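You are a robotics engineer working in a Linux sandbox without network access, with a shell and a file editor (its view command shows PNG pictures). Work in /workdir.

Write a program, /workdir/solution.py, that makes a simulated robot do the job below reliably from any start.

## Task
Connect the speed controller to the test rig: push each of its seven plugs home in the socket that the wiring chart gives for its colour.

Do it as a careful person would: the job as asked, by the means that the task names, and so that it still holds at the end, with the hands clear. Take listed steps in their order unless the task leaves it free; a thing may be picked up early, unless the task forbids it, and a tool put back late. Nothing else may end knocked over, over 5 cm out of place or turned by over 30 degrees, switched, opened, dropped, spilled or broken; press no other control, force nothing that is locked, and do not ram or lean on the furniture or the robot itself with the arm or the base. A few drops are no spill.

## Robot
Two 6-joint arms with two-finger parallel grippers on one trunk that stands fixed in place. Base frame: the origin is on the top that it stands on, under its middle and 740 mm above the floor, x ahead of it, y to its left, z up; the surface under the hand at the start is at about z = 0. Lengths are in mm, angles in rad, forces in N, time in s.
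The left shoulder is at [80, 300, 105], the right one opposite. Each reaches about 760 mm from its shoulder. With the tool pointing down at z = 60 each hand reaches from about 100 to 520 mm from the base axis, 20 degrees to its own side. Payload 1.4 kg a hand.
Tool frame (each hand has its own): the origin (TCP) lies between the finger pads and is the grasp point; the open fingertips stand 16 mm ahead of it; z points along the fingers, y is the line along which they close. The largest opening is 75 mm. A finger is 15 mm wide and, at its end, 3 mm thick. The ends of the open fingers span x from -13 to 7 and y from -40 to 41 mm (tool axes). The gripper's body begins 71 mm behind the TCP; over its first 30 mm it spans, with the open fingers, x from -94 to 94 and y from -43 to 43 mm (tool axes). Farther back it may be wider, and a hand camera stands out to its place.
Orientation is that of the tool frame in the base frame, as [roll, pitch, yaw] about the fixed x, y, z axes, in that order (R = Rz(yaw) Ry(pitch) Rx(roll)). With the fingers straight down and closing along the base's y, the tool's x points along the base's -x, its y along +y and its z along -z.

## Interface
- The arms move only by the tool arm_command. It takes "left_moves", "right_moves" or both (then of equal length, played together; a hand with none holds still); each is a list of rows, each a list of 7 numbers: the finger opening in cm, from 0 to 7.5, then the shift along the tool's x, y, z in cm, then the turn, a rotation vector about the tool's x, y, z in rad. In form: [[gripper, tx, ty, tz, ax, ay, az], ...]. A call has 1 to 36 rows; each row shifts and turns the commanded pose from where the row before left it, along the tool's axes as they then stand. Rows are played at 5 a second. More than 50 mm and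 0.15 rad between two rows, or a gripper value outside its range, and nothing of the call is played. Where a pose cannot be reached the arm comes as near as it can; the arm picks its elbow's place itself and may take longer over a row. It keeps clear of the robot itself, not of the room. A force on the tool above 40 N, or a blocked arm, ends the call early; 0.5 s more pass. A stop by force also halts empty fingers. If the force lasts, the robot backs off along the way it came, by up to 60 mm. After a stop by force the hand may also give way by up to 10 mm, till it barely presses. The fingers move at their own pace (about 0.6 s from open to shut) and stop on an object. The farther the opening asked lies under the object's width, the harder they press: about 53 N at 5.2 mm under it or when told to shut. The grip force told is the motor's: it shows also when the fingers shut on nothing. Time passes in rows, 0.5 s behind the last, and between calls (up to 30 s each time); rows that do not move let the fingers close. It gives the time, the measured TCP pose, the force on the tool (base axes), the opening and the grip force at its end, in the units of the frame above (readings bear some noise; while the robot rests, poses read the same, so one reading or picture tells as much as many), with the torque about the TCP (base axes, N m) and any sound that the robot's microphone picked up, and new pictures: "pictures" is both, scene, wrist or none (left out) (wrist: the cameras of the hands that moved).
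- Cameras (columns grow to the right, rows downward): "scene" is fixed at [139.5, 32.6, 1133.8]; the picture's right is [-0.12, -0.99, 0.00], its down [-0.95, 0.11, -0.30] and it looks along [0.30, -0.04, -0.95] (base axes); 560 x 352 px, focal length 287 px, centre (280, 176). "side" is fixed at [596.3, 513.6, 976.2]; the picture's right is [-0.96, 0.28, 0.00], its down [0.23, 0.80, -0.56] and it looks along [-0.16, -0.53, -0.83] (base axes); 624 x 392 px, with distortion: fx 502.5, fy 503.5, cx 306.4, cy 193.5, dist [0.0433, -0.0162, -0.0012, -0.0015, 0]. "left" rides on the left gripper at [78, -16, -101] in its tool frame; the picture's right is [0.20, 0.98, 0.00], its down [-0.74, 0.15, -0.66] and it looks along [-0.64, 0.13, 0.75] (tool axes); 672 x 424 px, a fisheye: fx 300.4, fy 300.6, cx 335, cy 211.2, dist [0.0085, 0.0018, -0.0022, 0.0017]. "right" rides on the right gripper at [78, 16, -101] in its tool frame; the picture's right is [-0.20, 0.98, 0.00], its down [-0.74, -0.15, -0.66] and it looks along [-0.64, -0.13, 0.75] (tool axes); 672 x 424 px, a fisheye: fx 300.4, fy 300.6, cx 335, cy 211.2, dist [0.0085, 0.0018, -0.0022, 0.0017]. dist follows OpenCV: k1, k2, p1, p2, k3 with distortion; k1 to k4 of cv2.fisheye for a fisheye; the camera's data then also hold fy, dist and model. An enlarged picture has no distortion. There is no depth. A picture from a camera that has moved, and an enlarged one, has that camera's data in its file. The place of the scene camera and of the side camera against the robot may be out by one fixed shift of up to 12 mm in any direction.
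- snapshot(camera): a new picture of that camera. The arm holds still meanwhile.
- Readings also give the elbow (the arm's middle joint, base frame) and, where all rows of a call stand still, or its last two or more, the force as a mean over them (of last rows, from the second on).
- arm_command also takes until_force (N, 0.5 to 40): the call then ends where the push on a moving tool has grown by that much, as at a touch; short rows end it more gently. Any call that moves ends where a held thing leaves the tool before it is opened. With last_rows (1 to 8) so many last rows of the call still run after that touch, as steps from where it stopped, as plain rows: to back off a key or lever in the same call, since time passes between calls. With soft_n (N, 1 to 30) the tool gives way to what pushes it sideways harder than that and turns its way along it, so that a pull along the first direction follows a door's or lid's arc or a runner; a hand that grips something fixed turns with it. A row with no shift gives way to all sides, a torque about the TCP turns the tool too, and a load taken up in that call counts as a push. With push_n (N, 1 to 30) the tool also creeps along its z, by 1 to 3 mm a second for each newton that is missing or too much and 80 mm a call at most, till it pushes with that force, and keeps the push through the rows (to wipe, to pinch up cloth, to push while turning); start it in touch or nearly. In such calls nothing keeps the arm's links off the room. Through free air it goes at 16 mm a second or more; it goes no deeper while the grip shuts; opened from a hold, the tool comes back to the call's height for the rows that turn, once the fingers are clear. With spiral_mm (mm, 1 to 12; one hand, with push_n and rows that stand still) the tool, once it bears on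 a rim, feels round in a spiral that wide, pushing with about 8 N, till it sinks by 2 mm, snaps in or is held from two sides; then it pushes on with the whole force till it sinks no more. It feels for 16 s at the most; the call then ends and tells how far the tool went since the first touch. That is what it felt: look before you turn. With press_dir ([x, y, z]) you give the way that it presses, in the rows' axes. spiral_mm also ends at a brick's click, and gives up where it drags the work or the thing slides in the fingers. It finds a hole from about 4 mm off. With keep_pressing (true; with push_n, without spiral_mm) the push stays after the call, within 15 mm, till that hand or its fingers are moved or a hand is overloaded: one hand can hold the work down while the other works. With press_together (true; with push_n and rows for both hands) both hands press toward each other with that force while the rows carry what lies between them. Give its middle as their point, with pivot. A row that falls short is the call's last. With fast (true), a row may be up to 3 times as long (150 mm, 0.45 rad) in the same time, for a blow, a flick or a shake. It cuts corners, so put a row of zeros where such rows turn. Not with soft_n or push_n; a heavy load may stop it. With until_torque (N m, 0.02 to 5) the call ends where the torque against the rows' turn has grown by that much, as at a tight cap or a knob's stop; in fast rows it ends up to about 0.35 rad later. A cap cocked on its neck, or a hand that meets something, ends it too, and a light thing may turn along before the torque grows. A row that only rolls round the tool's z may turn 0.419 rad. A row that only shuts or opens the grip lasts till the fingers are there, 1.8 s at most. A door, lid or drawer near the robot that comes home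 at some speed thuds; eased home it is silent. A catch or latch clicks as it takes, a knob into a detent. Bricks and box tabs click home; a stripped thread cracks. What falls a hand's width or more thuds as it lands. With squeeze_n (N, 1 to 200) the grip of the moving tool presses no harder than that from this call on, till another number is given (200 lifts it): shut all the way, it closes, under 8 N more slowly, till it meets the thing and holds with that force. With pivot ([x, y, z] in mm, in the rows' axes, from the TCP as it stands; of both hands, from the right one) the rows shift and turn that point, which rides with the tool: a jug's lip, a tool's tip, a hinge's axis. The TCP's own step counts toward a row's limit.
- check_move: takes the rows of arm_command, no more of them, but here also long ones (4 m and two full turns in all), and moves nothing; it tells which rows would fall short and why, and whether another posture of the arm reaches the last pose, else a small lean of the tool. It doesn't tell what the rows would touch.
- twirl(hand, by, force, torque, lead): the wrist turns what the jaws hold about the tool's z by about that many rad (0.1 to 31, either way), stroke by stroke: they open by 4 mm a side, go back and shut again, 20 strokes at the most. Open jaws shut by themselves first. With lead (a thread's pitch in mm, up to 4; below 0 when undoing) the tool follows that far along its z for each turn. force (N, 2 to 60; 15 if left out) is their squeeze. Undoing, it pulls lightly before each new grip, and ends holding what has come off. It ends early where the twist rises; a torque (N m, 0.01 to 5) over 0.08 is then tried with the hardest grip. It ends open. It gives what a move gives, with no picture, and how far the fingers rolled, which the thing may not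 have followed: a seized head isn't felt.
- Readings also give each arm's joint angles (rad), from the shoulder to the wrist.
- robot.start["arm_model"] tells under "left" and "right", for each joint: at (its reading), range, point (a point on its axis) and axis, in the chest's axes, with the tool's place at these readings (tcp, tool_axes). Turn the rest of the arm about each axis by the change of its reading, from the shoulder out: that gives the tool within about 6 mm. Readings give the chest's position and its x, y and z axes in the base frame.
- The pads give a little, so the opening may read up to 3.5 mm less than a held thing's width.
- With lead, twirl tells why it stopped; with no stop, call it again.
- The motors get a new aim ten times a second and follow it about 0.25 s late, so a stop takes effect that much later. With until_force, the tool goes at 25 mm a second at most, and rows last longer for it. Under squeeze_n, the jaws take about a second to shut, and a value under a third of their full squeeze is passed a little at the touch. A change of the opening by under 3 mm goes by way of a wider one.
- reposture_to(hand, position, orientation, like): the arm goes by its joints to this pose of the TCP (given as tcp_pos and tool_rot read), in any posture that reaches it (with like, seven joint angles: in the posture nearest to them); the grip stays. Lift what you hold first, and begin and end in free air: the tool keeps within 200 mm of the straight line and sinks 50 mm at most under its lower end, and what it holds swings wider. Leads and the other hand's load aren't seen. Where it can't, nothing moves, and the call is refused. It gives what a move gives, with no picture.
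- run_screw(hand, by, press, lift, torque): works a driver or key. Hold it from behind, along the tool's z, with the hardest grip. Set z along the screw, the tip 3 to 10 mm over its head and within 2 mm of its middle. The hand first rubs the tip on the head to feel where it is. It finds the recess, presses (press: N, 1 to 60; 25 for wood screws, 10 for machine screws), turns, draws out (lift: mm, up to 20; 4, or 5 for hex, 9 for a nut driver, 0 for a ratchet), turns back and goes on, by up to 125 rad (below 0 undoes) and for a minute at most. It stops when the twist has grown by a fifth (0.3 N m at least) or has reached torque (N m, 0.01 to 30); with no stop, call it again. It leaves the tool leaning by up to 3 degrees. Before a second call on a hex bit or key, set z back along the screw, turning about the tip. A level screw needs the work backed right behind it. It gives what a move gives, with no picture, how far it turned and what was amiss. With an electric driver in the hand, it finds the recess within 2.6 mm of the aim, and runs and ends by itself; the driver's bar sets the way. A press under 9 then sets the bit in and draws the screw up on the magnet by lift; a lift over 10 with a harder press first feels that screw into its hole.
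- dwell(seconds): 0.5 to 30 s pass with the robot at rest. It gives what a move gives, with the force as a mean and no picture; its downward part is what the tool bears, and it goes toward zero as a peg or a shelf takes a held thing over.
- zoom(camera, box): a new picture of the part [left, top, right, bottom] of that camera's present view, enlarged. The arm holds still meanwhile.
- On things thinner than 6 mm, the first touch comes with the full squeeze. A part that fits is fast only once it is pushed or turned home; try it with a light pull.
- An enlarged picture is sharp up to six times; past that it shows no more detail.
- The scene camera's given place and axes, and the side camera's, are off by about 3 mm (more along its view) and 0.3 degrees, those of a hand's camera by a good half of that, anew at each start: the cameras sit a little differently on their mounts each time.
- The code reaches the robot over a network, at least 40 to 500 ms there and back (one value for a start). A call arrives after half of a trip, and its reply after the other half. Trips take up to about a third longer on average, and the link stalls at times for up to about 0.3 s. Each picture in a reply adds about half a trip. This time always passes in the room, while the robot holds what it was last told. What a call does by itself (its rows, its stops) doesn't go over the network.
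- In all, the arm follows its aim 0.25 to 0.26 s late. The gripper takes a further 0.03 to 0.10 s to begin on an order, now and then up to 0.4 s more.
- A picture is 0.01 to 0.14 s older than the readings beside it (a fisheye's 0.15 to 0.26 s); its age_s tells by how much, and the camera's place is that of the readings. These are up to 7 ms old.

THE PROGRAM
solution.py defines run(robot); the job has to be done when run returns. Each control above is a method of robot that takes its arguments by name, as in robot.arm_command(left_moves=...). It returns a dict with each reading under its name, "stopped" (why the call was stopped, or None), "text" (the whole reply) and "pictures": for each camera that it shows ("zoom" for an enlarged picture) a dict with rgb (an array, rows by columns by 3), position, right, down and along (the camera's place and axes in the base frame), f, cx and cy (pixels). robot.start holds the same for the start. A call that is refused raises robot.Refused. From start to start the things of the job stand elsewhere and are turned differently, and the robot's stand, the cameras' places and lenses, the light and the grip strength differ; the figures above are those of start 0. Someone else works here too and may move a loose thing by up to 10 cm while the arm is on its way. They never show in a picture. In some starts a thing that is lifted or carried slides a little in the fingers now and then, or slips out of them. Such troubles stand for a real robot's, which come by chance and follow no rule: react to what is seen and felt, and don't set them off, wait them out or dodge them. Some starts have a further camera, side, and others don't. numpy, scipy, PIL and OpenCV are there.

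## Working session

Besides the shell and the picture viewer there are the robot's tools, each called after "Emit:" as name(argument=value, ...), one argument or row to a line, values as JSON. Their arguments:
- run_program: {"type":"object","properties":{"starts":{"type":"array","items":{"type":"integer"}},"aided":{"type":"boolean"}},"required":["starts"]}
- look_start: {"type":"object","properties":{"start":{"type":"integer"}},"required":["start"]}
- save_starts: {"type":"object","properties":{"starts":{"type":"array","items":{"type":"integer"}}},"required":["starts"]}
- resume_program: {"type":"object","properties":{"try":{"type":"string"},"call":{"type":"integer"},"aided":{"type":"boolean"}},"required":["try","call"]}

Start 0 reads:
time_s: 0.0
left_tcp_pos: [398.9, 296.8, 117.2]
left_tool_rot: [-3.138, -0.015, -3.141]
left_ft_force: [0.3, 0.3, 0.4]
left_ft_torque: [-0.03, 0.0, -0.02]
left_finger_gap: 75.1
left_gripper_force: 0.0
left_joint angles: [0.007, 0.45, 0.0, 1.304, 1.403, 1.567, 0.005]
left_elbow: [196.2, 296.0, 344.5]
right_tcp_pos: [398.6, -297.2, 119.6]
right_tool_rot: [3.138, -0.026, -3.142]
right_ft_force: [-0.2, -0.1, -0.5]
right_ft_torque: [-0.01, -0.03, 0.01]
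right_finger_gap: 75.2
right_gripper_force: 0.1
right_joint angles: [0.005, 0.459, 0.0, 1.283, 1.424, 1.567, 0.005]
right_elbow: [196.5, -296.9, 344.1]
chest position: [-0.1, -0.1, 105.0]
chest axes: [[1.0, 0.0, 0.0], [0.0, 1.0, 0.0], [0.0, 0.0, 1.0]]
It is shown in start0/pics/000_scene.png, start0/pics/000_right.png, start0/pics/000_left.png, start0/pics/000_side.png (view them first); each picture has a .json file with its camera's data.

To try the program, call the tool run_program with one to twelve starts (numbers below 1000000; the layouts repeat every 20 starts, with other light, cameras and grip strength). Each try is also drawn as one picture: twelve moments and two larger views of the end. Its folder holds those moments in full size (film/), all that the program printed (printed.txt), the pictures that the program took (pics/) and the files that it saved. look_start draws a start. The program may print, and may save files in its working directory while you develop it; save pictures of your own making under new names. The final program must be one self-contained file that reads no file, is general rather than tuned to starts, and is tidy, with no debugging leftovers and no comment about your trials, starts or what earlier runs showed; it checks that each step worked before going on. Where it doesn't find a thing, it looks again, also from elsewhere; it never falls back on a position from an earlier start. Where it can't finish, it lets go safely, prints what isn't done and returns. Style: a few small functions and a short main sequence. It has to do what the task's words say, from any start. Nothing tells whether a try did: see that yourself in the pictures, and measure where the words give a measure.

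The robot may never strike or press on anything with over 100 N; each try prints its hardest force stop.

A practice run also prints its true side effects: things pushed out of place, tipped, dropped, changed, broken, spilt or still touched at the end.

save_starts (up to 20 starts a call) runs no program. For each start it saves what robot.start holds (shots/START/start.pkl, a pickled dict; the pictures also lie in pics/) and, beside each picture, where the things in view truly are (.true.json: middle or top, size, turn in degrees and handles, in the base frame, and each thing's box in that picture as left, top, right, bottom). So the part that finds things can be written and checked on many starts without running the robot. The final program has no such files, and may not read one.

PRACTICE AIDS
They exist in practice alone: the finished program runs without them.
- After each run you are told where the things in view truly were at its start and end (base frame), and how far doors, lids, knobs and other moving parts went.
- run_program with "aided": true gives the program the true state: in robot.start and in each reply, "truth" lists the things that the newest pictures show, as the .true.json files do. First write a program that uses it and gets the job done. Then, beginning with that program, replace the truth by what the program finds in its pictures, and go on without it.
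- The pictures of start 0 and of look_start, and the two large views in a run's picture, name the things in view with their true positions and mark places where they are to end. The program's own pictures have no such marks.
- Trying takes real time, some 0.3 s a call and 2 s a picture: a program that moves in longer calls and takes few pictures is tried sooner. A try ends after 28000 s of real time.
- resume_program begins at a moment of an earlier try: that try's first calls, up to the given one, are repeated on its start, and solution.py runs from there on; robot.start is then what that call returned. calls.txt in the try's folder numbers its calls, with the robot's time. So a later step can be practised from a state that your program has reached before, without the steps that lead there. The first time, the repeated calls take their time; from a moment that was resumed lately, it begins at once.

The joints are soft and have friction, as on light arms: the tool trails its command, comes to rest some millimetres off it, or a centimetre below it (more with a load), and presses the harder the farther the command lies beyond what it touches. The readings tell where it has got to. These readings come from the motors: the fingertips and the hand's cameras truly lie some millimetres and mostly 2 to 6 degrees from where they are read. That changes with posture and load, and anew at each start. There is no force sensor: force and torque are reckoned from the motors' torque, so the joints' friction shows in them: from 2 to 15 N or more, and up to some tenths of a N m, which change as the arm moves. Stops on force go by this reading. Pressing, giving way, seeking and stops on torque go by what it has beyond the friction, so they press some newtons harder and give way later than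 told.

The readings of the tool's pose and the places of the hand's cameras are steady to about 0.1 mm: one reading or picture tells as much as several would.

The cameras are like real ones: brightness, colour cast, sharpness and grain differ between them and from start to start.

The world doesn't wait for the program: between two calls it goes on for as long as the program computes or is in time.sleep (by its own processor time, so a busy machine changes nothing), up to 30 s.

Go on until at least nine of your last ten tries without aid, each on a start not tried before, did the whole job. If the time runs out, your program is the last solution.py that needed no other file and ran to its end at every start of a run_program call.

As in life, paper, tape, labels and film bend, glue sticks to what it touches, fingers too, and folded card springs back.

```bash
cd /workdir; ls -laR . | head -60; nproc; free -g; python3 -c "import cv2, numpy, scipy; print(cv2.__version__, numpy.__version__, scipy.__version__)"
```

```text
.:
total 16
drwxr-xr-x  4 agent agent 4096 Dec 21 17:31 .
drwxr-xr-x 22 root  root  4096 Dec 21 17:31 ..
drwxr-xr-x  2 agent agent 4096 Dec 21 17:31 pics
drwxr-xr-x  3 agent agent 4096 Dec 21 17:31 start0

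./pics:
total 8
drwxr-xr-x 2 agent agent 4096 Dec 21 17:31 .
drwxr-xr-x 4 agent agent 4096 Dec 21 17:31 ..

./start0:
total 12
drwxr-xr-x 3 agent agent 4096 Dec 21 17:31 .
drwxr-xr-x 4 agent agent 4096 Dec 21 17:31 ..
drwxr-xr-x 2 agent agent 4096 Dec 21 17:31 pics

./start0/pics:
total 1280
drwxr-xr-x 2 agent agent   4096 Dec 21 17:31 .
drwxr-xr-x 3 agent agent   4096 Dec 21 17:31 ..
-rw-r--r-- 1 agent agent    271 Jan  1  1970 000_left.json
-rw-r--r-- 1 agent agent 367505 Jan  1  1970 000_left.png
-rw-r--r-- 1 agent agent    274 Jan  1  1970 000_right.json
-rw-r--r-- 1 agent agent 315075 Jan  1  1970 000_right.png
-rw-r--r-- 1 agent agent    195 Jan  1  1970 000_scene.json
-rw-r--r-- 1 agent agent 262574 Jan  1  1970 000_scene.png
-rw-r--r-- 1 agent agent    272 Jan  1  1970 000_side.json
-rw-r--r-- 1 agent agent 335599 Jan  1  1970 000_side.png
2
               total        used        free      shared  buff/cache   available
Mem:               3           0           3           0           0           3
Swap:              0           0           0
4.12.0 2.3.5 1.16.1
```

View /workdir/start0/pics/000_scene.png

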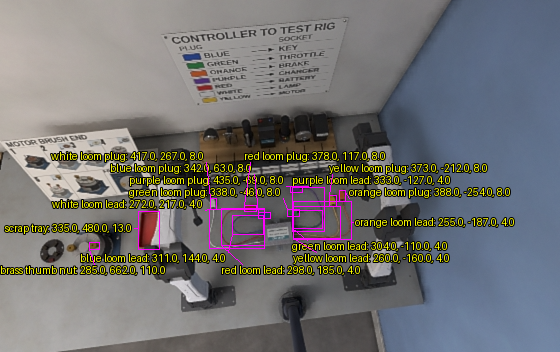

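View /workdir/start0/pics/000_right.png

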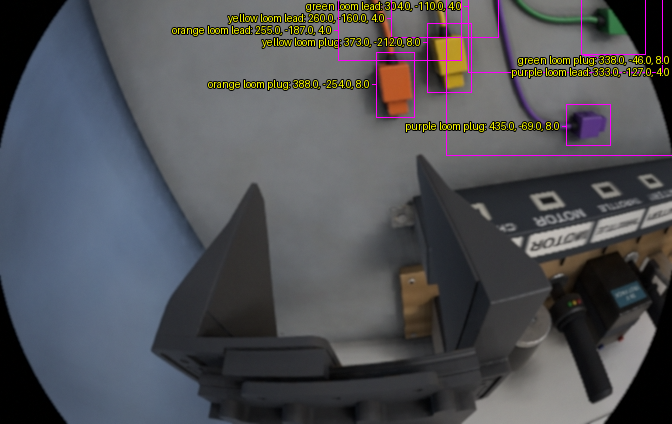

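View /workdir/start0/pics/000_left.png

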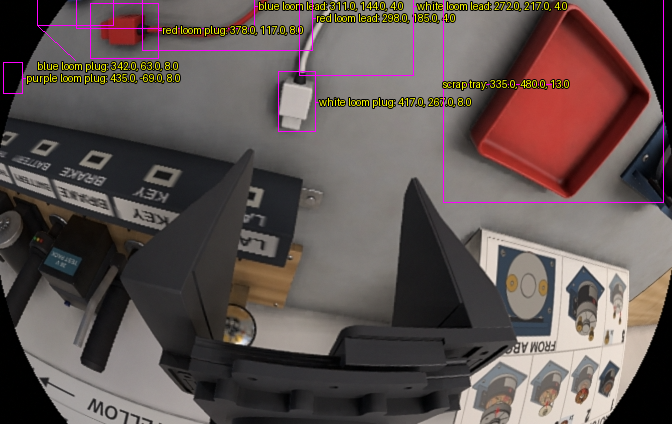

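View /workdir/start0/pics/000_side.png

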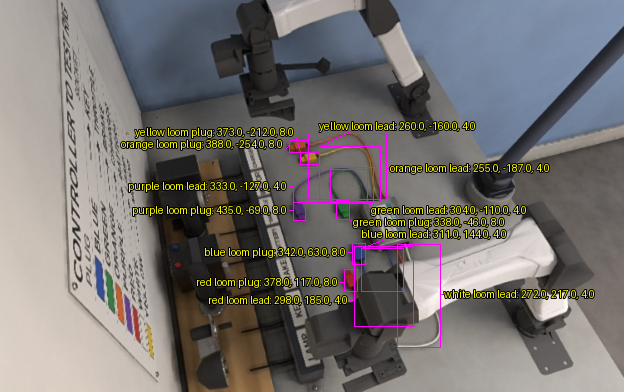

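Emit:
save_starts(
  starts=[0,1,2,3,4,5,6,7,8,9,10,11,12,13,14,15,16,17,18,19],
)

```text
shots/0: start.pkl, pics/000_scene.true.json, pics/000_right.true.json, pics/000_left.true.json, pics/000_side.true.json
shots/1: start.pkl, pics/000_scene.true.json, pics/000_right.true.json, pics/000_left.true.json, pics/000_side.true.json
shots/2: start.pkl, pics/000_scene.true.json, pics/000_right.true.json, pics/000_left.true.json, pics/000_side.true.json
shots/3: start.pkl, pics/000_scene.true.json, pics/000_right.true.json, pics/000_left.true.json, pics/000_side.true.json
shots/4: start.pkl, pics/000_scene.true.json, pics/000_right.true.json, pics/000_left.true.json, pics/000_side.true.json
shots/5: start.pkl, pics/000_scene.true.json, pics/000_right.true.json, pics/000_left.true.json, pics/000_side.true.json
shots/6: start.pkl, pics/000_scene.true.json, pics/000_right.true.json, pics/000_left.true.json, pics/000_side.true.json
shots/7: start.pkl, pics/000_scene.true.json, pics/000_right.true.json, pics/000_left.true.json, pics/000_side.true.json
shots/8: start.pkl, pics/000_scene.true.json, pics/000_right.true.json, pics/000_left.true.json, pics/000_side.true.json
shots/9: start.pkl, pics/000_scene.true.json, pics/000_right.true.json, pics/000_left.true.json, pics/000_side.true.json
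shots/10: start.pkl, pics/000_scene.true.json, pics/000_right.true.json, pics/000_left.true.json
shots/11: start.pkl, pics/000_scene.true.json, pics/000_right.true.json, pics/000_left.true.json, pics/000_side.true.json
shots/12: start.pkl, pics/000_scene.true.json, pics/000_right.true.json, pics/000_left.true.json, pics/000_side.true.json
shots/13: start.pkl, pics/000_scene.true.json, pics/000_right.true.json, pics/000_left.true.json, pics/000_side.true.json
shots/14: start.pkl, pics/000_scene.true.json, pics/000_right.true.json, pics/000_left.true.json, pics/000_side.true.json
shots/15: start.pkl, pics/000_scene.true.json, pics/000_right.true.json, pics/000_left.true.json, pics/000_side.true.json
shots/16: start.pkl, pics/000_scene.true.json, pics/000_right.true.json, pics/000_left.true.json, pics/000_side.true.json
shots/17: start.pkl, pics/000_scene.true.json, pics/000_right.true.json, pics/000_left.true.json, pics/000_side.true.json
shots/18: start.pkl, pics/000_scene.true.json, pics/000_right.true.json, pics/000_left.true.json, pics/000_side.true.json
shots/19: start.pkl, pics/000_scene.true.json, pics/000_right.true.json, pics/000_left.true.json, pics/000_side.true.json
```

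```bash
cd /workdir; cat start0/pics/*.json; ls -R shots | head -40
```

```text
{"position": [324.1, 281.5, 219.3], "right": [-0.2013, 0.9796, 0.0005], "down": [0.7505, 0.1538, 0.6427], "along": [0.6294, 0.1298, -0.7661], "f": 300.4, "cx": 335.0, "cy": 211.2, "fy": 300.6, "dist": [0.0085, 0.0018, -0.0022, 0.0017], "model": "fisheye", "age_s": 0.185}{"position": [323.6, -280.4, 223.0], "right": [0.2034, 0.9791, -0.0005], "down": [0.7559, -0.1566, 0.6356], "along": [0.6223, -0.1297, -0.7719], "f": 300.4, "cx": 335.0, "cy": 211.2, "fy": 300.6, "dist": [0.0085, 0.0018, -0.0022, 0.0017], "model": "fisheye", "age_s": 0.163}{"position": [139.5, 32.6, 1133.8], "right": [-0.1191, -0.9929, 0.0], "down": [-0.946, 0.1135, -0.3036], "along": [0.3015, -0.0362, -0.9528], "f": 286.7, "cx": 280.0, "cy": 176.0, "age_s": 0.115}{"position": [596.3, 513.6, 976.2], "right": [-0.96, 0.2799, 0.0], "down": [0.2326, 0.7977, -0.5563], "along": [-0.1557, -0.5341, -0.831], "f": 502.5, "cx": 306.4, "cy": 193.5, "fy": 503.5, "dist": [0.0433, -0.0162, -0.0012, -0.0015, 0], "model": "radial", "age_s": 0.104}shots:
0
1
10
11
12
13
14
15
16
17
18
19
2
3
4
5
6
7
8
9

shots/0:
pics
start.pkl

shots/0/pics:
000_left.json
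000_left.png
000_left.true.json
000_right.json
000_right.png
000_right.true.json
000_scene.json
000_scene.png
000_scene.true.json
000_side.json
000_side.png
000_side.true.json
```

```bash
cd /workdir; python3 -c "
import pickle,json,numpy as np
s=pickle.load(open('shots/0/start.pkl','rb'))
for k,v in s.items():
    if k=='pictures':
        for c,p in v.items(): print(c,{a:(b if a!='rgb' else b.shape) for a,b in p.items()})
    else: print(k,':',v)
print()
for c in ['scene','right']:
    t=json.load(open(f'shots/0/pics/000_{c}.true.json'))
    print(c, type(t))
    for x in (t if isinstance(t,list) else t.items()): print(x)
"
```

```text
stopped : None
text : time_s: 0.0
left_tcp_pos: [398.9, 296.8, 117.2]
left_tool_rot: [-3.138, -0.015, -3.141]
left_ft_force: [0.3, 0.3, 0.4]
left_ft_torque: [-0.03, 0.0, -0.02]
left_finger_gap: 75.1
left_gripper_force: 0.0
left_joint angles: [0.007, 0.45, 0.0, 1.304, 1.403, 1.567, 0.005]
left_elbow: [196.2, 296.0, 344.5]
right_tcp_pos: [398.6, -297.2, 119.6]
right_tool_rot: [3.138, -0.026, -3.142]
right_ft_force: [-0.2, -0.1, -0.5]
right_ft_torque: [-0.01, -0.03, 0.01]
right_finger_gap: 75.2
right_gripper_force: 0.1
right_joint angles: [0.005, 0.459, 0.0, 1.283, 1.424, 1.567, 0.005]
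right_elbow: [196.5, -296.9, 344.1]
chest position: [-0.1, -0.1, 105.0]
chest axes: [[1.0, 0.0, 0.0], [0.0, 1.0, 0.0], [0.0, 0.0, 1.0]]
time_s : 0.0
left_tcp_pos : [398.9, 296.8, 117.2]
left_tool_rot : [-3.138, -0.015, -3.141]
left_ft_force : [0.3, 0.3, 0.4]
left_ft_torque : [-0.03, 0.0, -0.02]
left_finger_gap : 75.1
left_gripper_force : 0.0
left_joint angles : [0.007, 0.45, 0.0, 1.304, 1.403, 1.567, 0.005]
left_elbow : [196.2, 296.0, 344.5]
right_tcp_pos : [398.6, -297.2, 119.6]
right_tool_rot : [3.138, -0.026, -3.142]
right_ft_force : [-0.2, -0.1, -0.5]
right_ft_torque : [-0.01, -0.03, 0.01]
right_finger_gap : 75.2
right_gripper_force : 0.1
right_joint angles : [0.005, 0.459, 0.0, 1.283, 1.424, 1.567, 0.005]
right_elbow : [196.5, -296.9, 344.1]
chest position : [-0.1, -0.1, 105.0]
chest axes : [[1.0, 0.0, 0.0], [0.0, 1.0, 0.0], [0.0, 0.0, 1.0]]
scene {'position': array([ 139.5,   32.6, 1133.8]), 'right': array([-0.1191, -0.9929,  0.    ]), 'down': array([-0.946 ,  0.1135, -0.3036]), 'along': array([ 0.3015, -0.0362, -0.9528]), 'f': 286.7, 'cx': 280.0, 'cy': 176.0, 'age_s': 0.115, 'rgb': (352, 560, 3)}
right {'position': array([ 323.6, -280.4,  223. ]), 'right': array([ 2.034e-01,  9.791e-01, -5.000e-04]), 'down': array([ 0.7559, -0.1566,  0.6356]), 'along': array([ 0.6223, -0.1297, -0.7719]), 'f': 300.4, 'cx': 335.0, 'cy': 211.2, 'fy': 300.6, 'dist': array([ 0.0085,  0.0018, -0.0022,  0.0017]), 'model': 'fisheye', 'age_s': 0.163, 'rgb': (424, 672, 3)}
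left {'position': array([324.1, 281.5, 219.3]), 'right': array([-2.013e-01,  9.796e-01,  5.000e-04]), 'down': array([0.7505, 0.1538, 0.6427]), 'along': array([ 0.6294,  0.1298, -0.7661]), 'f': 300.4, 'cx': 335.0, 'cy': 211.2, 'fy': 300.6, 'dist': array([ 0.0085,  0.0018, -0.0022,  0.0017]), 'model': 'fisheye', 'age_s': 0.185, 'rgb': (424, 672, 3)}
side {'position': array([596.3, 513.6, 976.2]), 'right': array([-0.96  ,  0.2799,  0.    ]), 'down': array([ 0.2326,  0.7977, -0.5563]), 'along': array([-0.1557, -0.5341, -0.831 ]), 'f': 502.5, 'cx': 306.4, 'cy': 193.5, 'fy': 503.5, 'dist': array([ 0.0433, -0.0162, -0.0012, -0.0015,  0.    ]), 'model': 'radial', 'age_s': 0.104, 'rgb': (392, 624, 3)}
arm_model : {'left': {'at': [0.00628, 0.45082, 0.0, 1.30411, 1.40324, 1.56661, 0.00593], 'range': [[-2.58309, 3.01942], [-1.53589, 2.05949], [0.0, 0.0], [0.03491, 3.05433], [-1.53589, 1.53589], [0.03491, 3.10669], [-2.05949, 2.05949]], 'point': [[60.0, 300.0, -40.9], [80.0, 299.8, 0.0], [80.0, 299.8, 0.0], [195.0, 299.1, 237.7], [446.9, 297.5, 251.8], [485.1, 297.3, 177.1], [445.1, 297.4, 142.5]], 'axis': [[0.0, 0.0, -1.0], [0.0063, 1.0, 0.0], [0.0, 0.0, 0.0], [0.0063, 1.0, 0.0], [0.0063, 1.0, 0.0], [0.9998, -0.0063, -0.0165], [0.0166, 0.0041, 0.9999]], 'slides': [False, False, False, False, False, False, False], 'tcp': [398.9, 296.9, 12.2], 'tool_axes': [[-0.9999, 0.0004, 0.0166], [0.0003, 1.0, -0.0041], [-0.0166, -0.0041, -0.9999]]}, 'right': {'at': [0.00593, 0.4592, 0.0, 1.28369, 1.42419, 1.56661, 0.00541], 'range': [[-2.58309, 3.01942], [-1.53589, 2.05949], [0.0, 0.0], [0.03491, 3.05433], [-1.53589, 1.53589], [0.03491, 3.10669], [-2.05949, 2.05949]], 'point': [[60.0, -300.0, -40.9], [80.0, -299.9, 0.0], [80.0, -299.9, 0.0], [197.0, -299.2, 236.7], [448.7, -297.7, 253.9], [486.3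, -297.5, 178.9], [445.9, -297.6, 144.6]], 'axis': [[0.0, 0.0, 1.0], [-0.006, 1.0, 0.0], [0.0, 0.0, 0.0], [-0.006, 1.0, 0.0], [-0.006, 1.0, 0.0], [-0.9997, -0.006, 0.0254], [-0.0254, 0.004, -0.9997]], 'slides': [False, False, False, False, False, False, False], 'tcp': [398.6, -297.1, 14.7], 'tool_axes': [[-0.9997, -0.0006, 0.0254], [-0.0005, 1.0, 0.004], [-0.0254, 0.004, -0.9997]]}}

scene <class 'dict'>
('time_s', 0.0)
('things', [{'name': 'green loom lead', 'centre': [304.0, -110.0, 4.0], 'corners': [[287.0, -151.0, 2.0], [328.0, -149.0, 2.0], [339.0, -73.0, 8.0], [284.0, -36.0, 14.0]], 'top_z': 15.0, 'box': [292, 210, 322, 228]}, {'name': 'green loom plug', 'centre': [338.0, -46.0, 8.0], 'size': [21.0, 16.0, 38.0], 'yaw': 3.0, 'tilt': 90, 'foot_top_z': [0.0, 16.0], 'box': [287, 209, 299, 216]}, {'name': 'purple loom lead', 'centre': [333.0, -127.0, 4.0], 'corners': [[277.0, -144.0, 2.0], [406.0, -149.0, 2.0], [435.0, -96.0, 8.0], [268.0, -36.0, 14.0]], 'top_z': 15.0, 'box': [292, 187, 324, 231]}, {'name': 'purple loom plug', 'centre': [435.0, -69.0, 8.0], 'size': [21.0, 16.0, 38.0], 'yaw': 1.0, 'tilt': 90, 'foot_top_z': [0.0, 16.0], 'box': [290, 186, 302, 192]}, {'name': 'yellow loom lead', 'centre': [260.0, -160.0, 4.0], 'corners': [[252.0, -36.0, 14.0], [256.0, -221.0, 2.0], [346.0, -214.0, 8.0], [252.0, -36.0, 14.0]], 'top_z': 14.0, 'box': [293, 206, 340, 238]}, {'name': 'yellow loom plug', 'centre': [373.0, -212.0, 8.0], 'size': [21.0, 16.0, 38.0], 'yaw': -86.0, 'tilt': 90, 'foot_top_z': [0.0, 16.0], 'box': [329, 195, 336, 206]}, {'name': 'orange loom lead', 'centre': [255.0, -187.0, 4.0], 'corners': [[236.0, -36.0, 14.0], [252.0, -264.0, 2.0], [361.0, -254.0, 8.0], [236.0, -36.0, 14.0]], 'top_z': 14.0, 'box': [293, 201, 351, 239]}, {'name': 'orange loom plug', 'centre':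 [388.0, -254.0, 8.0], 'size': [21.0, 16.0, 38.0], 'yaw': -92.0, 'tilt': 90, 'foot_top_z': [0.0, 16.0], 'box': [339, 190, 345, 201]}, {'name': 'blue loom lead', 'centre': [311.0, 144.0, 4.0], 'corners': [[294.0, 186.0, 2.0], [280.0, 76.0, 14.0], [342.0, 90.0, 8.0], [335.0, 185.0, 2.0]], 'top_z': 15.0, 'box': [232, 215, 263, 234]}, {'name': 'blue loom plug', 'centre': [342.0, 63.0, 8.0], 'size': [21.0, 16.0, 38.0], 'yaw': 180.0, 'tilt': 90, 'foot_top_z': [0.0, 16.0], 'box': [258, 212, 270, 218]}, {'name': 'red loom lead', 'centre': [298.0, 185.0, 4.0], 'corners': [[251.0, 221.0, 2.0], [260.0, 76.0, 14.0], [377.0, 144.0, 8.0], [357.0, 222.0, 2.0]], 'top_z': 15.0, 'box': [221, 208, 264, 245]}, {'name': 'red loom plug', 'centre': [378.0, 117.0, 8.0], 'size': [21.0, 16.0, 38.0], 'yaw': -178.0, 'tilt': 90, 'foot_top_z': [0.0, 16.0], 'box': [244, 205, 256, 211]}, {'name': 'white loom lead', 'centre': [272.0, 217.0, 4.0], 'corners': [[240.0, 76.0, 14.0], [240.0, 76.0, 14.0], [390.0, 266.0, 8.0], [272.0, 286.0, 2.0]], 'top_z': 14.0, 'box': [209, 209, 264, 248]}, {'name': 'white loom plug', 'centre': [417.0, 267.0, 8.0], 'size': [21.0, 16.0, 38.0], 'yaw': -87.0, 'tilt': 90, 'foot_top_z': [0.0, 16.0], 'box': [210, 198, 216, 209]}, {'name': 'scrap tray', 'centre': [335.0, 480.0, 13.0], 'size': [140.0, 140.0, 25.0], 'yaw': -93.0, 'tilt': 0, 'foot_top_z': [0.0, 25.0], 'box': [138, 211, 159, 249]}, {'name': 'brass thumb nut', 'centre': [285.0, 662.0, 110.0], 'size': [25.0, 25.0, 26.0], 'yaw': -90.0, 'tilt': 0, 'foot_top_z': [97.0, 123.0], 'box': [89, 242, 99, 249]}])
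right <class 'dict'>
('time_s', 0.0)
('things', [{'name': 'green loom lead', 'centre': [304.0, -110.0, 4.0], 'corners': [[287.0, -151.0, 2.0], [328.0, -149.0, 2.0], [339.0, -73.0, 8.0], [284.0, -36.0, 14.0]], 'top_z': 15.0, 'box': [468, -105, 662, 72]}, {'name': 'green loom plug', 'centre': [338.0, -46.0, 8.0], 'size': [21.0, 16.0, 38.0], 'yaw': 3.0, 'tilt': 90, 'foot_top_z': [0.0, 16.0], 'box': [581, -12, 645, 54]}, {'name': 'purple loom lead', 'centre': [333.0, -127.0, 4.0], 'corners': [[277.0, -144.0, 2.0], [406.0, -149.0, 2.0], [435.0, -96.0, 8.0], [268.0, -36.0, 14.0]], 'top_z': 15.0, 'box': [446, -123, 678, 155]}, {'name': 'purple loom plug', 'centre': [435.0, -69.0, 8.0], 'size': [21.0, 16.0, 38.0], 'yaw': 1.0, 'tilt': 90, 'foot_top_z': [0.0, 16.0], 'box': [566, 104, 610, 145]}, {'name': 'yellow loom lead', 'centre': [260.0, -160.0, 4.0], 'corners': [[252.0, -36.0, 14.0], [256.0, -221.0, 2.0], [346.0, -214.0, 8.0], [252.0, -36.0, 14.0]], 'top_z': 14.0, 'box': [391, -132, 498, 37]}, {'name': 'yellow loom plug', 'centre': [373.0, -212.0, 8.0], 'size': [21.0, 16.0, 38.0], 'yaw': -86.0, 'tilt': 90, 'foot_top_z': [0.0, 16.0], 'box': [427, 23, 471, 92]}, {'name': 'orange loom lead', 'centre': [255.0, -187.0, 4.0], 'corners': [[236.0, -36.0, 14.0], [252.0, -264.0, 2.0], [361.0, -254.0, 8.0], [236.0, -36.0, 14.0]], 'top_z': 14.0, 'box': [338, -135, 461, 60]}, {'name': 'orange loom plug', 'centre': [388.0, -254.0, 8.0], 'size': [21.0, 16.0, 38.0], 'yaw': -92.0, 'tilt': 90, 'foot_top_z': [0.0, 16.0], 'box': [376, 52, 414, 117]}, {'name': 'blue loom lead', 'centre': [311.0, 144.0, 4.0], 'corners': [[294.0, 186.0, 2.0], [280.0, 76.0, 14.0], [342.0, 90.0, 8.0], [335.0, 185.0, 2.0]], 'top_z': 15.0}, {'name': 'blue loom plug', 'centre': [342.0, 63.0, 8.0], 'size': [21.0, 16.0, 38.0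], 'yaw': 180.0, 'tilt': 90, 'foot_top_z': [0.0, 16.0]}, {'name': 'red loom lead', 'centre': [298.0, 185.0, 4.0], 'corners': [[251.0, 221.0, 2.0], [260.0, 76.0, 14.0], [377.0, 144.0, 8.0], [357.0, 222.0, 2.0]], 'top_z': 15.0}, {'name': 'red loom plug', 'centre': [378.0, 117.0, 8.0], 'size': [21.0, 16.0, 38.0], 'yaw': -178.0, 'tilt': 90, 'foot_top_z': [0.0, 16.0]}, {'name': 'white loom lead', 'centre': [272.0, 217.0, 4.0], 'corners': [[240.0, 76.0, 14.0], [240.0, 76.0, 14.0], [390.0, 266.0, 8.0], [272.0, 286.0, 2.0]], 'top_z': 14.0}, {'name': 'white loom plug', 'centre': [417.0, 267.0, 8.0], 'size': [21.0, 16.0, 38.0], 'yaw': -87.0, 'tilt': 90, 'foot_top_z': [0.0, 16.0]}, {'name': 'scrap tray', 'centre': [335.0, 480.0, 13.0], 'size': [140.0, 140.0, 25.0], 'yaw': -93.0, 'tilt': 0, 'foot_top_z': [0.0, 25.0]}, {'name': 'brass thumb nut', 'centre': [285.0, 662.0, 110.0], 'size': [25.0, 25.0, 26.0], 'yaw': -90.0, 'tilt': 0, 'foot_top_z': [97.0, 123.0]}])
```

```bash
cd /workdir; mkdir -p v; python3 -c "
import cv2,numpy as np
for g in range(2):
    ims=[cv2.imread(f'shots/{i}/pics/000_scene.png') for i in range(g*9,g*9+9)]
    print([i.shape for i in ims])
    cv2.imwrite(f'v/m{g}.png',np.vstack([np.hstack(ims[r*3:r*3+3]) for r in range(3)]))
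im=cv2.imread('shots/0/pics/000_scene.png')
cv2.imwrite('v/s0.png',cv2.resize(im[:,100:460],None,fx=3.5,fy=3.5,interpolation=cv2.INTER_CUBIC))
"
```

```text
[(352, 560, 3), (352, 560, 3), (352, 560, 3), (352, 560, 3), (352, 560, 3), (352, 560, 3), (352, 560, 3), (352, 560, 3), (352, 560, 3)]
[(352, 560, 3), (352, 560, 3), (352, 560, 3), (352, 560, 3), (352, 560, 3), (352, 560, 3), (352, 560, 3), (352, 560, 3), (352, 560, 3)]
```

View /workdir/v/m0.png

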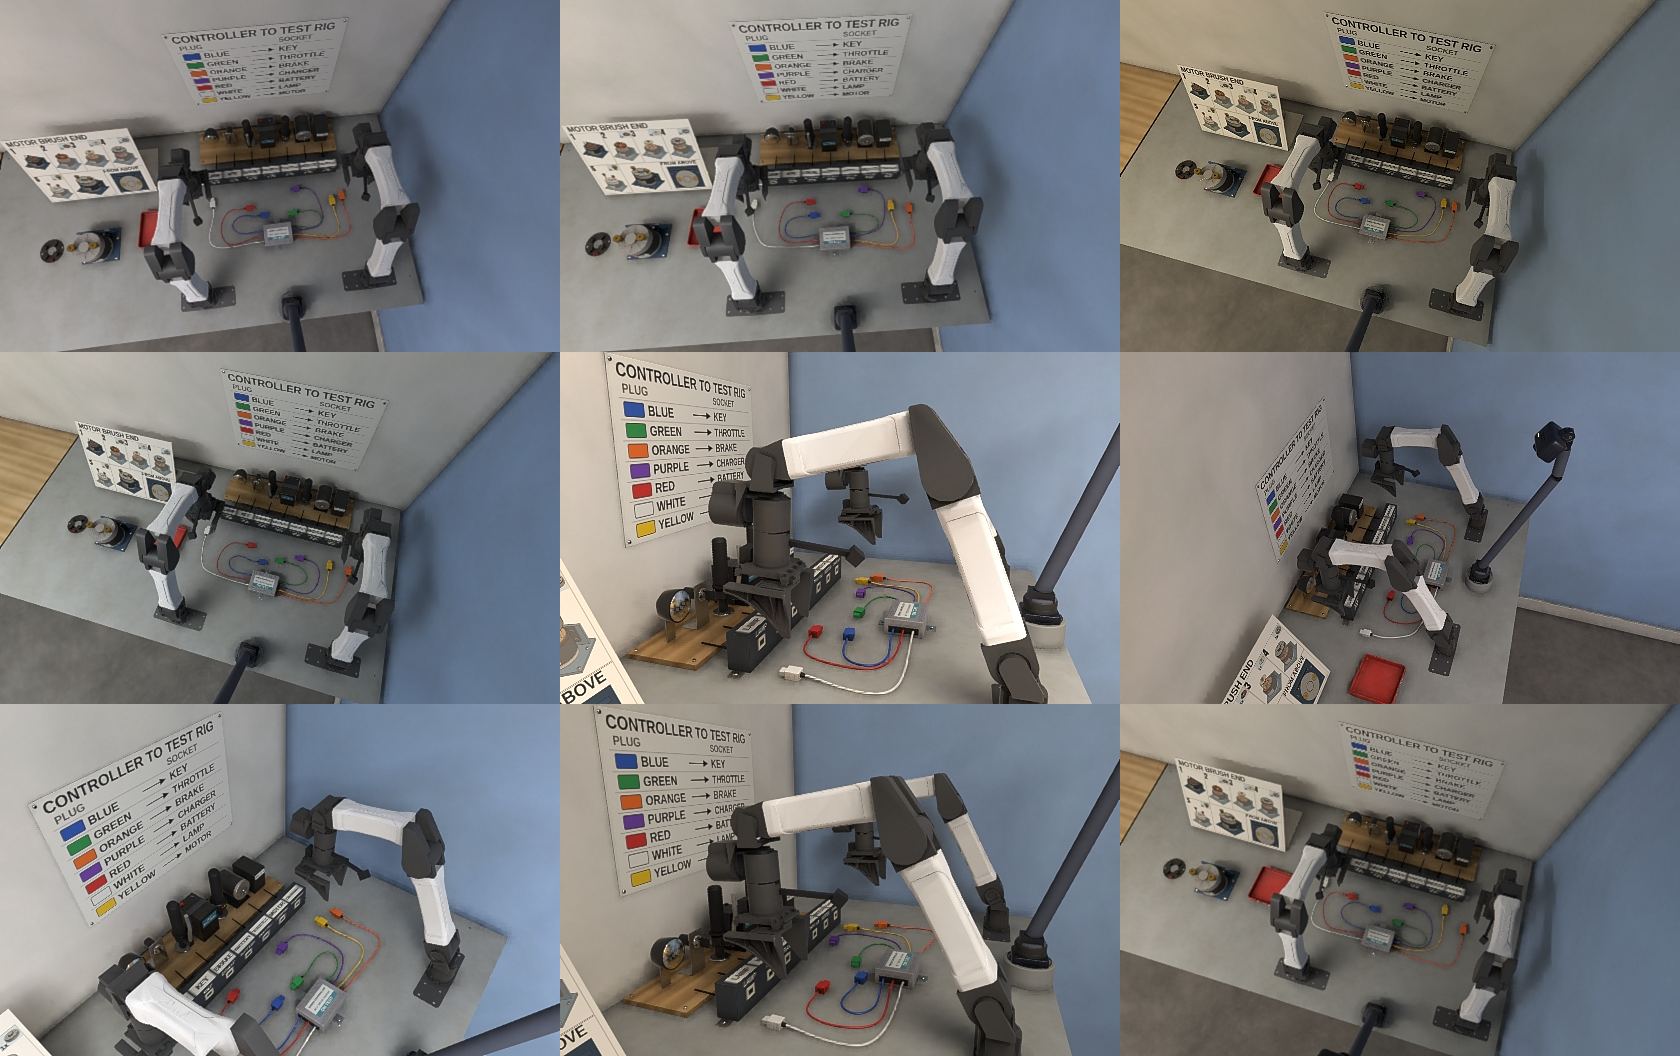

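View /workdir/v/s0.png

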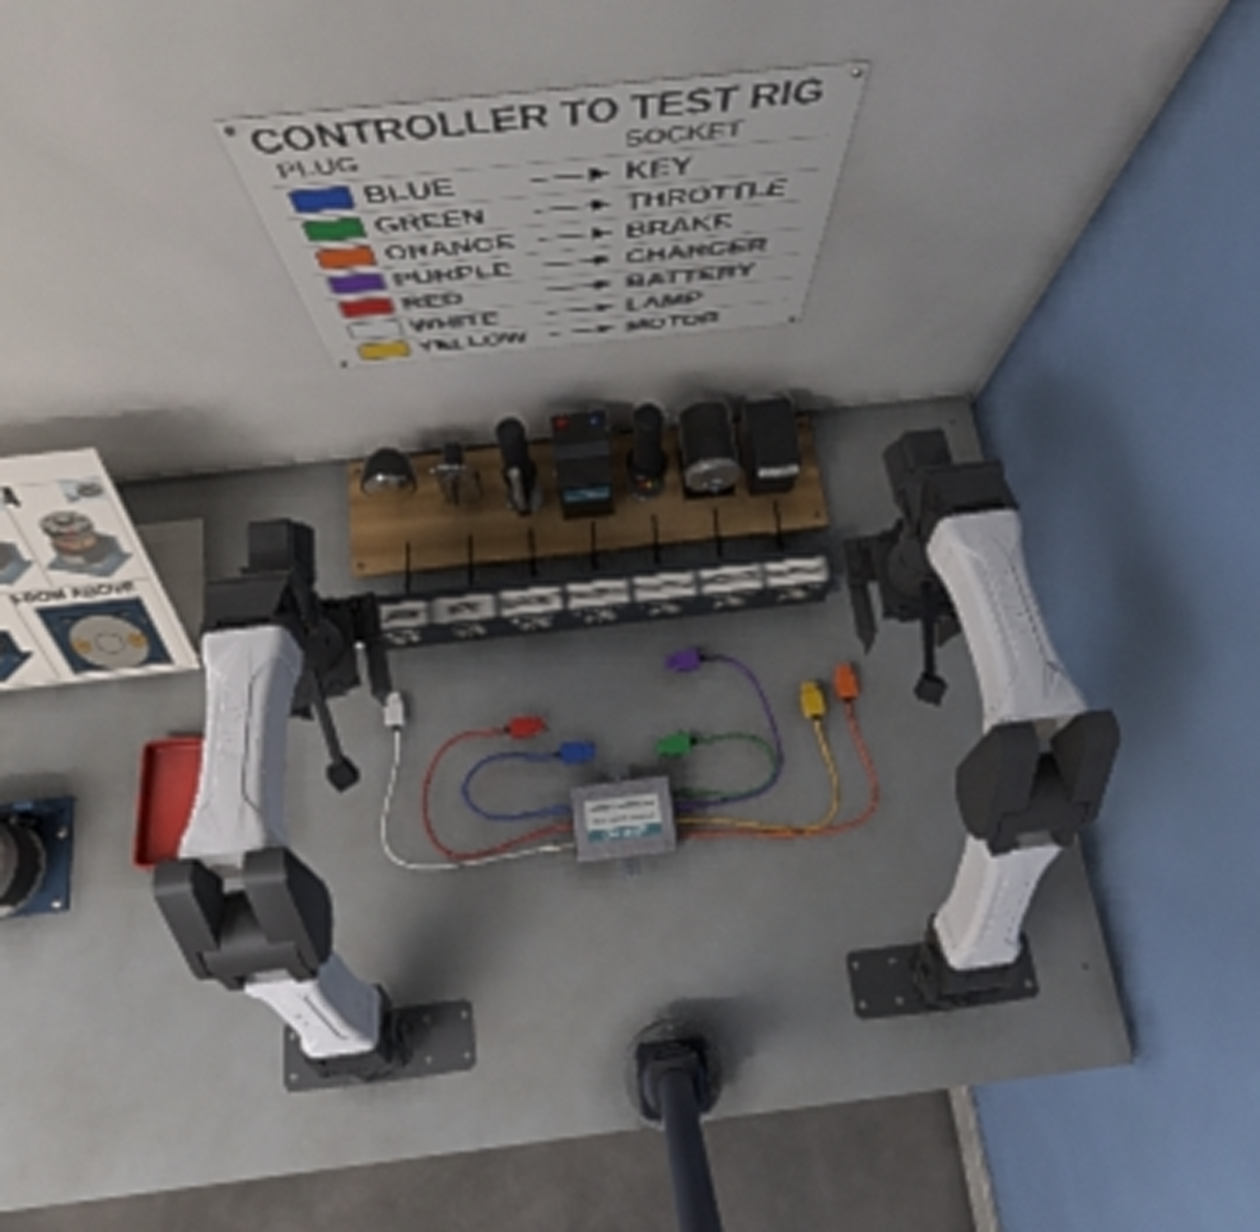

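```bash
cd /workdir; python3 -c "
import json,pickle,numpy as np,cv2
for i in range(20):
    t=json.load(open(f'shots/{i}/pics/000_scene.true.json'))
    s=pickle.load(open(f'shots/{i}/start.pkl','rb'))
    d={x['name'].split()[0]:x for x in t['things'] if 'plug' in x['name']}
    print(i,' '.join(f\"{k[:3]}({d[k]['centre'][0]:.0f},{d[k]['centre'][1]:.0f},{d[k]['yaw']:.0f})\" if k in d else k+'-' for k in ['white','red','blue','green','purple','yellow','orange']), [x['name'] for x in t['things'] if 'loom' not in x['name']])
for i in range(20):
    s=pickle.load(open(f'shots/{i}/start.pkl','rb'))
    p=s['pictures']
    print(i,s['left_tcp_pos'],s['right_tcp_pos'],p['scene']['position'],p['scene']['f'],p['scene'].get('model'),p['left']['f'],p['left']['rgb'].shape,p['left'].get('model'),p['right']['f'], s['arm_model']['left']['point'][0])
ims=[cv2.imread(f'shots/{i}/pics/000_scene.png') for i in range(9,20)]
ims.append(ims[0]*0)
cv2.imwrite('v/m1.png',np.vstack([np.hstack(ims[r*3:r*3+3]) for r in range(4)]))
"
```

```text
0 whi(417,267,-87) red(378,117,-178) blu(342,63,180) gre(338,-46,3) pur(435,-69,1) yel(373,-212,-86) ora(388,-254,-92) ['scrap tray', 'brass thumb nut']
1 whi(415,321,-97) red(412,103,177) blu(357,89,-178) gre(355,-23,-6) pur(448,-102,-3) yel(379,-203,-89) ora(365,-272,-92) ['scrap tray', 'brass thumb nut']
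2 whi(423,311,-98) red(409,184,-180) blu(355,140,-179) gre(371,41,-3) pur(441,-76,0) yel(429,-180,-85) ora(426,-225,-85) ['scrap tray', 'brass thumb nut']
3 whi(421,322,-88) red(405,115,-174) blu(346,48,-172) gre(369,-14,3) pur(402,-91,1) yel(407,-218,-84) ora(404,-299,-93) ['scrap tray', 'brass thumb nut']
4 whi(419,280,-91) red(433,114,176) blu(364,106,-177) gre(372,4,-4) pur(399,-119,5) yel(420,-215,-96) ora(387,-257,-88) ['scrap tray', 'motor leaflet']
5 whi(332,326,-91) red(293,151,174) blu(247,85,175) gre(257,11,-4) pur(297,-123,4) yel(325,-227,-91) ora(296,-265,-89) ['scrap tray', 'motor leaflet']
6 whi(398,263,-85) red(453,75,-174) blu(351,23,-180) gre(346,-47,-3) pur(443,-112,3) yel(410,-261,-94) ora(391,-315,-94) ['scrap tray', 'motor end cover']
7 whi(427,328,-93) red(391,182,176) blu(329,119,175) gre(362,58,8) pur(453,-42,5) yel(444,-150,-84) ora(369,-199,-83) ['scrap tray', 'brass thumb nut']
8 whi(416,338,-92) red(390,219,179) blu(367,116,173) gre(341,23,-3) pur(416,-1,-1) yel(442,-140,-83) ora(390,-226,-84) ['scrap tray', 'brass thumb nut']
9 whi(367,319,-96) red(406,135,-175) blu(278,87,-173) gre(329,-11,4) pur(362,-94,5) yel(381,-179,-92) ora(321,-288,-94) ['scrap tray', 'brass thumb nut']
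10 whi(390,321,-97) red(391,157,177) blu(369,76,-176) gre(359,9,4) pur(433,-105,-6) yel(405,-214,-97) ora(399,-274,-88) ['scrap tray', 'brass thumb nut']
11 whi(446,267,-97) red(450,116,177) blu(345,45,-179) gre(370,-25,-4) pur(379,-113,8) yel(374,-223,-92) ora(437,-297,-94) ['scrap tray', 'motor leaflet']
12 whi(416,254,-88) red(380,137,-179) blu(327,48,-176) gre(335,-45,3) pur(391,-97,-1) yel(435,-202,-91) ora(360,-263,-83) ['scrap tray', 'brass thumb nut']
13 whi(405,279,-84) red(390,152,176) blu(388,71,-179) gre(385,-2,-8) pur(396,-105,-6) yel(424,-223,-85) ora(383,-279,-94) ['scrap tray', 'brass thumb nut']
14 whi(393,324,-97) red(411,146,178) blu(377,52,-174) gre(376,-40,-6) pur(420,-97,-2) yel(375,-228,-89) ora(419,-274,-94) ['scrap tray', 'brass thumb nut']
15 whi(419,273,-89) red(382,163,-174) blu(374,75,-179) gre(339,-15,3) pur(440,-92,0) yel(416,-226,-89) ora(389,-265,-84) ['scrap tray', 'brass thumb nut']
16 whi(402,319,-98) red(399,149,-173) blu(356,51,180) gre(353,-27,-4) pur(430,-123,-2) yel(385,-218,-94) ora(379,-271,-91) ['scrap tray', 'brass thumb nut']
17 whi(447,305,-95) red(454,148,174) blu(384,79,177) gre(332,-19,-7) pur(444,-77,4) yel(423,-199,-85) ora(387,-284,-96) ['scrap tray', 'brass thumb nut']
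18 whi(400,329,-91) red(455,134,-179) blu(383,48,-174) gre(374,-26,5) pur(433,-94,-2) yel(447,-192,-94) ora(385,-274,-91) ['scrap tray', 'brass thumb nut']
19 whi(384,256,-91) red(413,102,175) blu(373,53,-177) gre(360,-58,-7) pur(453,-104,-7) yel(434,-282,-94) ora(386,-356,-87) ['scrap tray', 'brass thumb nut']
0 [398.9, 296.8, 117.2] [398.6, -297.2, 119.6] [ 139.5   32.6 1133.8] 286.7 None 300.4 (424, 672, 3) fisheye 300.4 [60.0, 300.0, -40.9]
1 [397.2, 296.7, 112.7] [397.6, -297.4, 119.2] [  29.3   24.1 1089.7] 294.7 None 300.4 (424, 672, 3) fisheye 300.4 [60.0, 300.0, -40.9]
2 [397.8, 296.6, 111.3] [397.6, -296.7, 119.4] [ 104.5  -77.8 1135.8] 278.8 None 300.4 (424, 672, 3) fisheye 300.4 [60.0, 300.0, -40.9]
3 [397.8, 296.9, 117.1] [397.5, -297.4, 124.3] [  63.7 -104.3 1097.7] 272.1 None 300.4 (424, 672, 3) fisheye 300.4 [60.0, 300.0, -40.9]
4 [399.0, 296.9, 118.1] [398.0, -297.1, 119.9] [139.2 876.2 388.7] 422.0 None 300.4 (424, 672, 3) fisheye 300.4 [60.0, 300.0, -40.9]
5 [397.9, 297.2, 113.9] [397.7, -297.1, 120.6] [ -21.7 1144.5 1432.7] 483.6 None 300.4 (424, 672, 3) fisheye 300.4 [60.0, 300.0, -40.9]
6 [394.7, 296.8, 115.0] [397.5, -297.2, 121.8] [ 21.3 460.3 944.8] 420.5 None 300.4 (424, 672, 3) fisheye 300.4 [60.0, 300.0, -40.9]
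7 [398.6, 296.8, 113.6] [398.2, -297.3, 120.2] [102.6 893.9 422.7] 417.8 None 300.4 (424, 672, 3) fisheye 300.4 [60.0, 300.0, -40.9]
8 [394.9, 296.9, 115.2] [397.3, -297.1, 121.1] [  -1.9  -91.3 1462.5] 392.2 None 300.4 (424, 672, 3) fisheye 300.4 [60.0, 300.0, -40.9]
9 [396.5, 296.7, 114.5] [398.4, -297.3, 120.6] [-275.9  954.3 1479.7] 483.6 None 300.4 (424, 672, 3) fisheye 300.4 [60.0, 300.0, -40.9]
10 [395.9, 296.8, 114.0] [397.8, -297.0, 121.2] [ 259.1   61.8 1149.6] 278.7 None 300.4 (424, 672, 3) fisheye 300.4 [60.0, 300.0, -40.9]
11 [397.2, 296.7, 113.1] [397.2, -297.2, 120.3] [ 24.2 393.4 998.4] 398.2 None 300.4 (424, 672, 3) fisheye 300.4 [60.0, 300.0, -40.9]
12 [397.6, 296.8, 114.6] [397.6, -297.1, 121.8] [  76.4 -155.3 1101. ] 269.0 None 300.4 (424, 672, 3) fisheye 300.4 [60.0, 300.0, -40.9]
13 [396.6, 297.1, 112.7] [398.1, -297.1, 119.4] [  21.3  -22.9 1093.5] 294.0 None 300.4 (424, 672, 3) fisheye 300.4 [60.0, 300.0, -40.9]
14 [395.4, 297.4, 106.9] [398.3, -297.3, 122.8] [  81.5   26.9 1108.6] 289.6 None 300.4 (424, 672, 3) fisheye 300.4 [60.0, 300.0, -40.9]
15 [396.4, 296.9, 114.3] [397.3, -296.7, 121.1] [  21.8  -79.6 1462.3] 395.2 None 300.4 (424, 672, 3) fisheye 300.4 [60.0, 300.0, -40.9]
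16 [395.2, 296.6, 113.1] [397.9, -297.5, 120.0] [ 185.   -69.9 1134.1] 268.2 None 300.4 (424, 672, 3) fisheye 300.4 [60.0, 300.0, -40.9]
17 [397.9, 296.7, 111.1] [398.0, -297.8, 120.1] [   5.3   78.8 1453.5] 415.7 None 300.4 (424, 672, 3) fisheye 300.4 [60.0, 300.0, -40.9]
18 [394.4, 296.9, 114.3] [397.8, -297.3, 120.9] [ 162.2   65.7 1131.4] 283.2 None 300.4 (424, 672, 3) fisheye 300.4 [60.0, 300.0, -40.9]
19 [395.8, 297.0, 112.1] [398.7, -296.8, 119.5] [ 123.4  172.9 1098.8] 326.3 None 300.4 (424, 672, 3) fisheye 300.4 [60.0, 300.0, -40.9]
```

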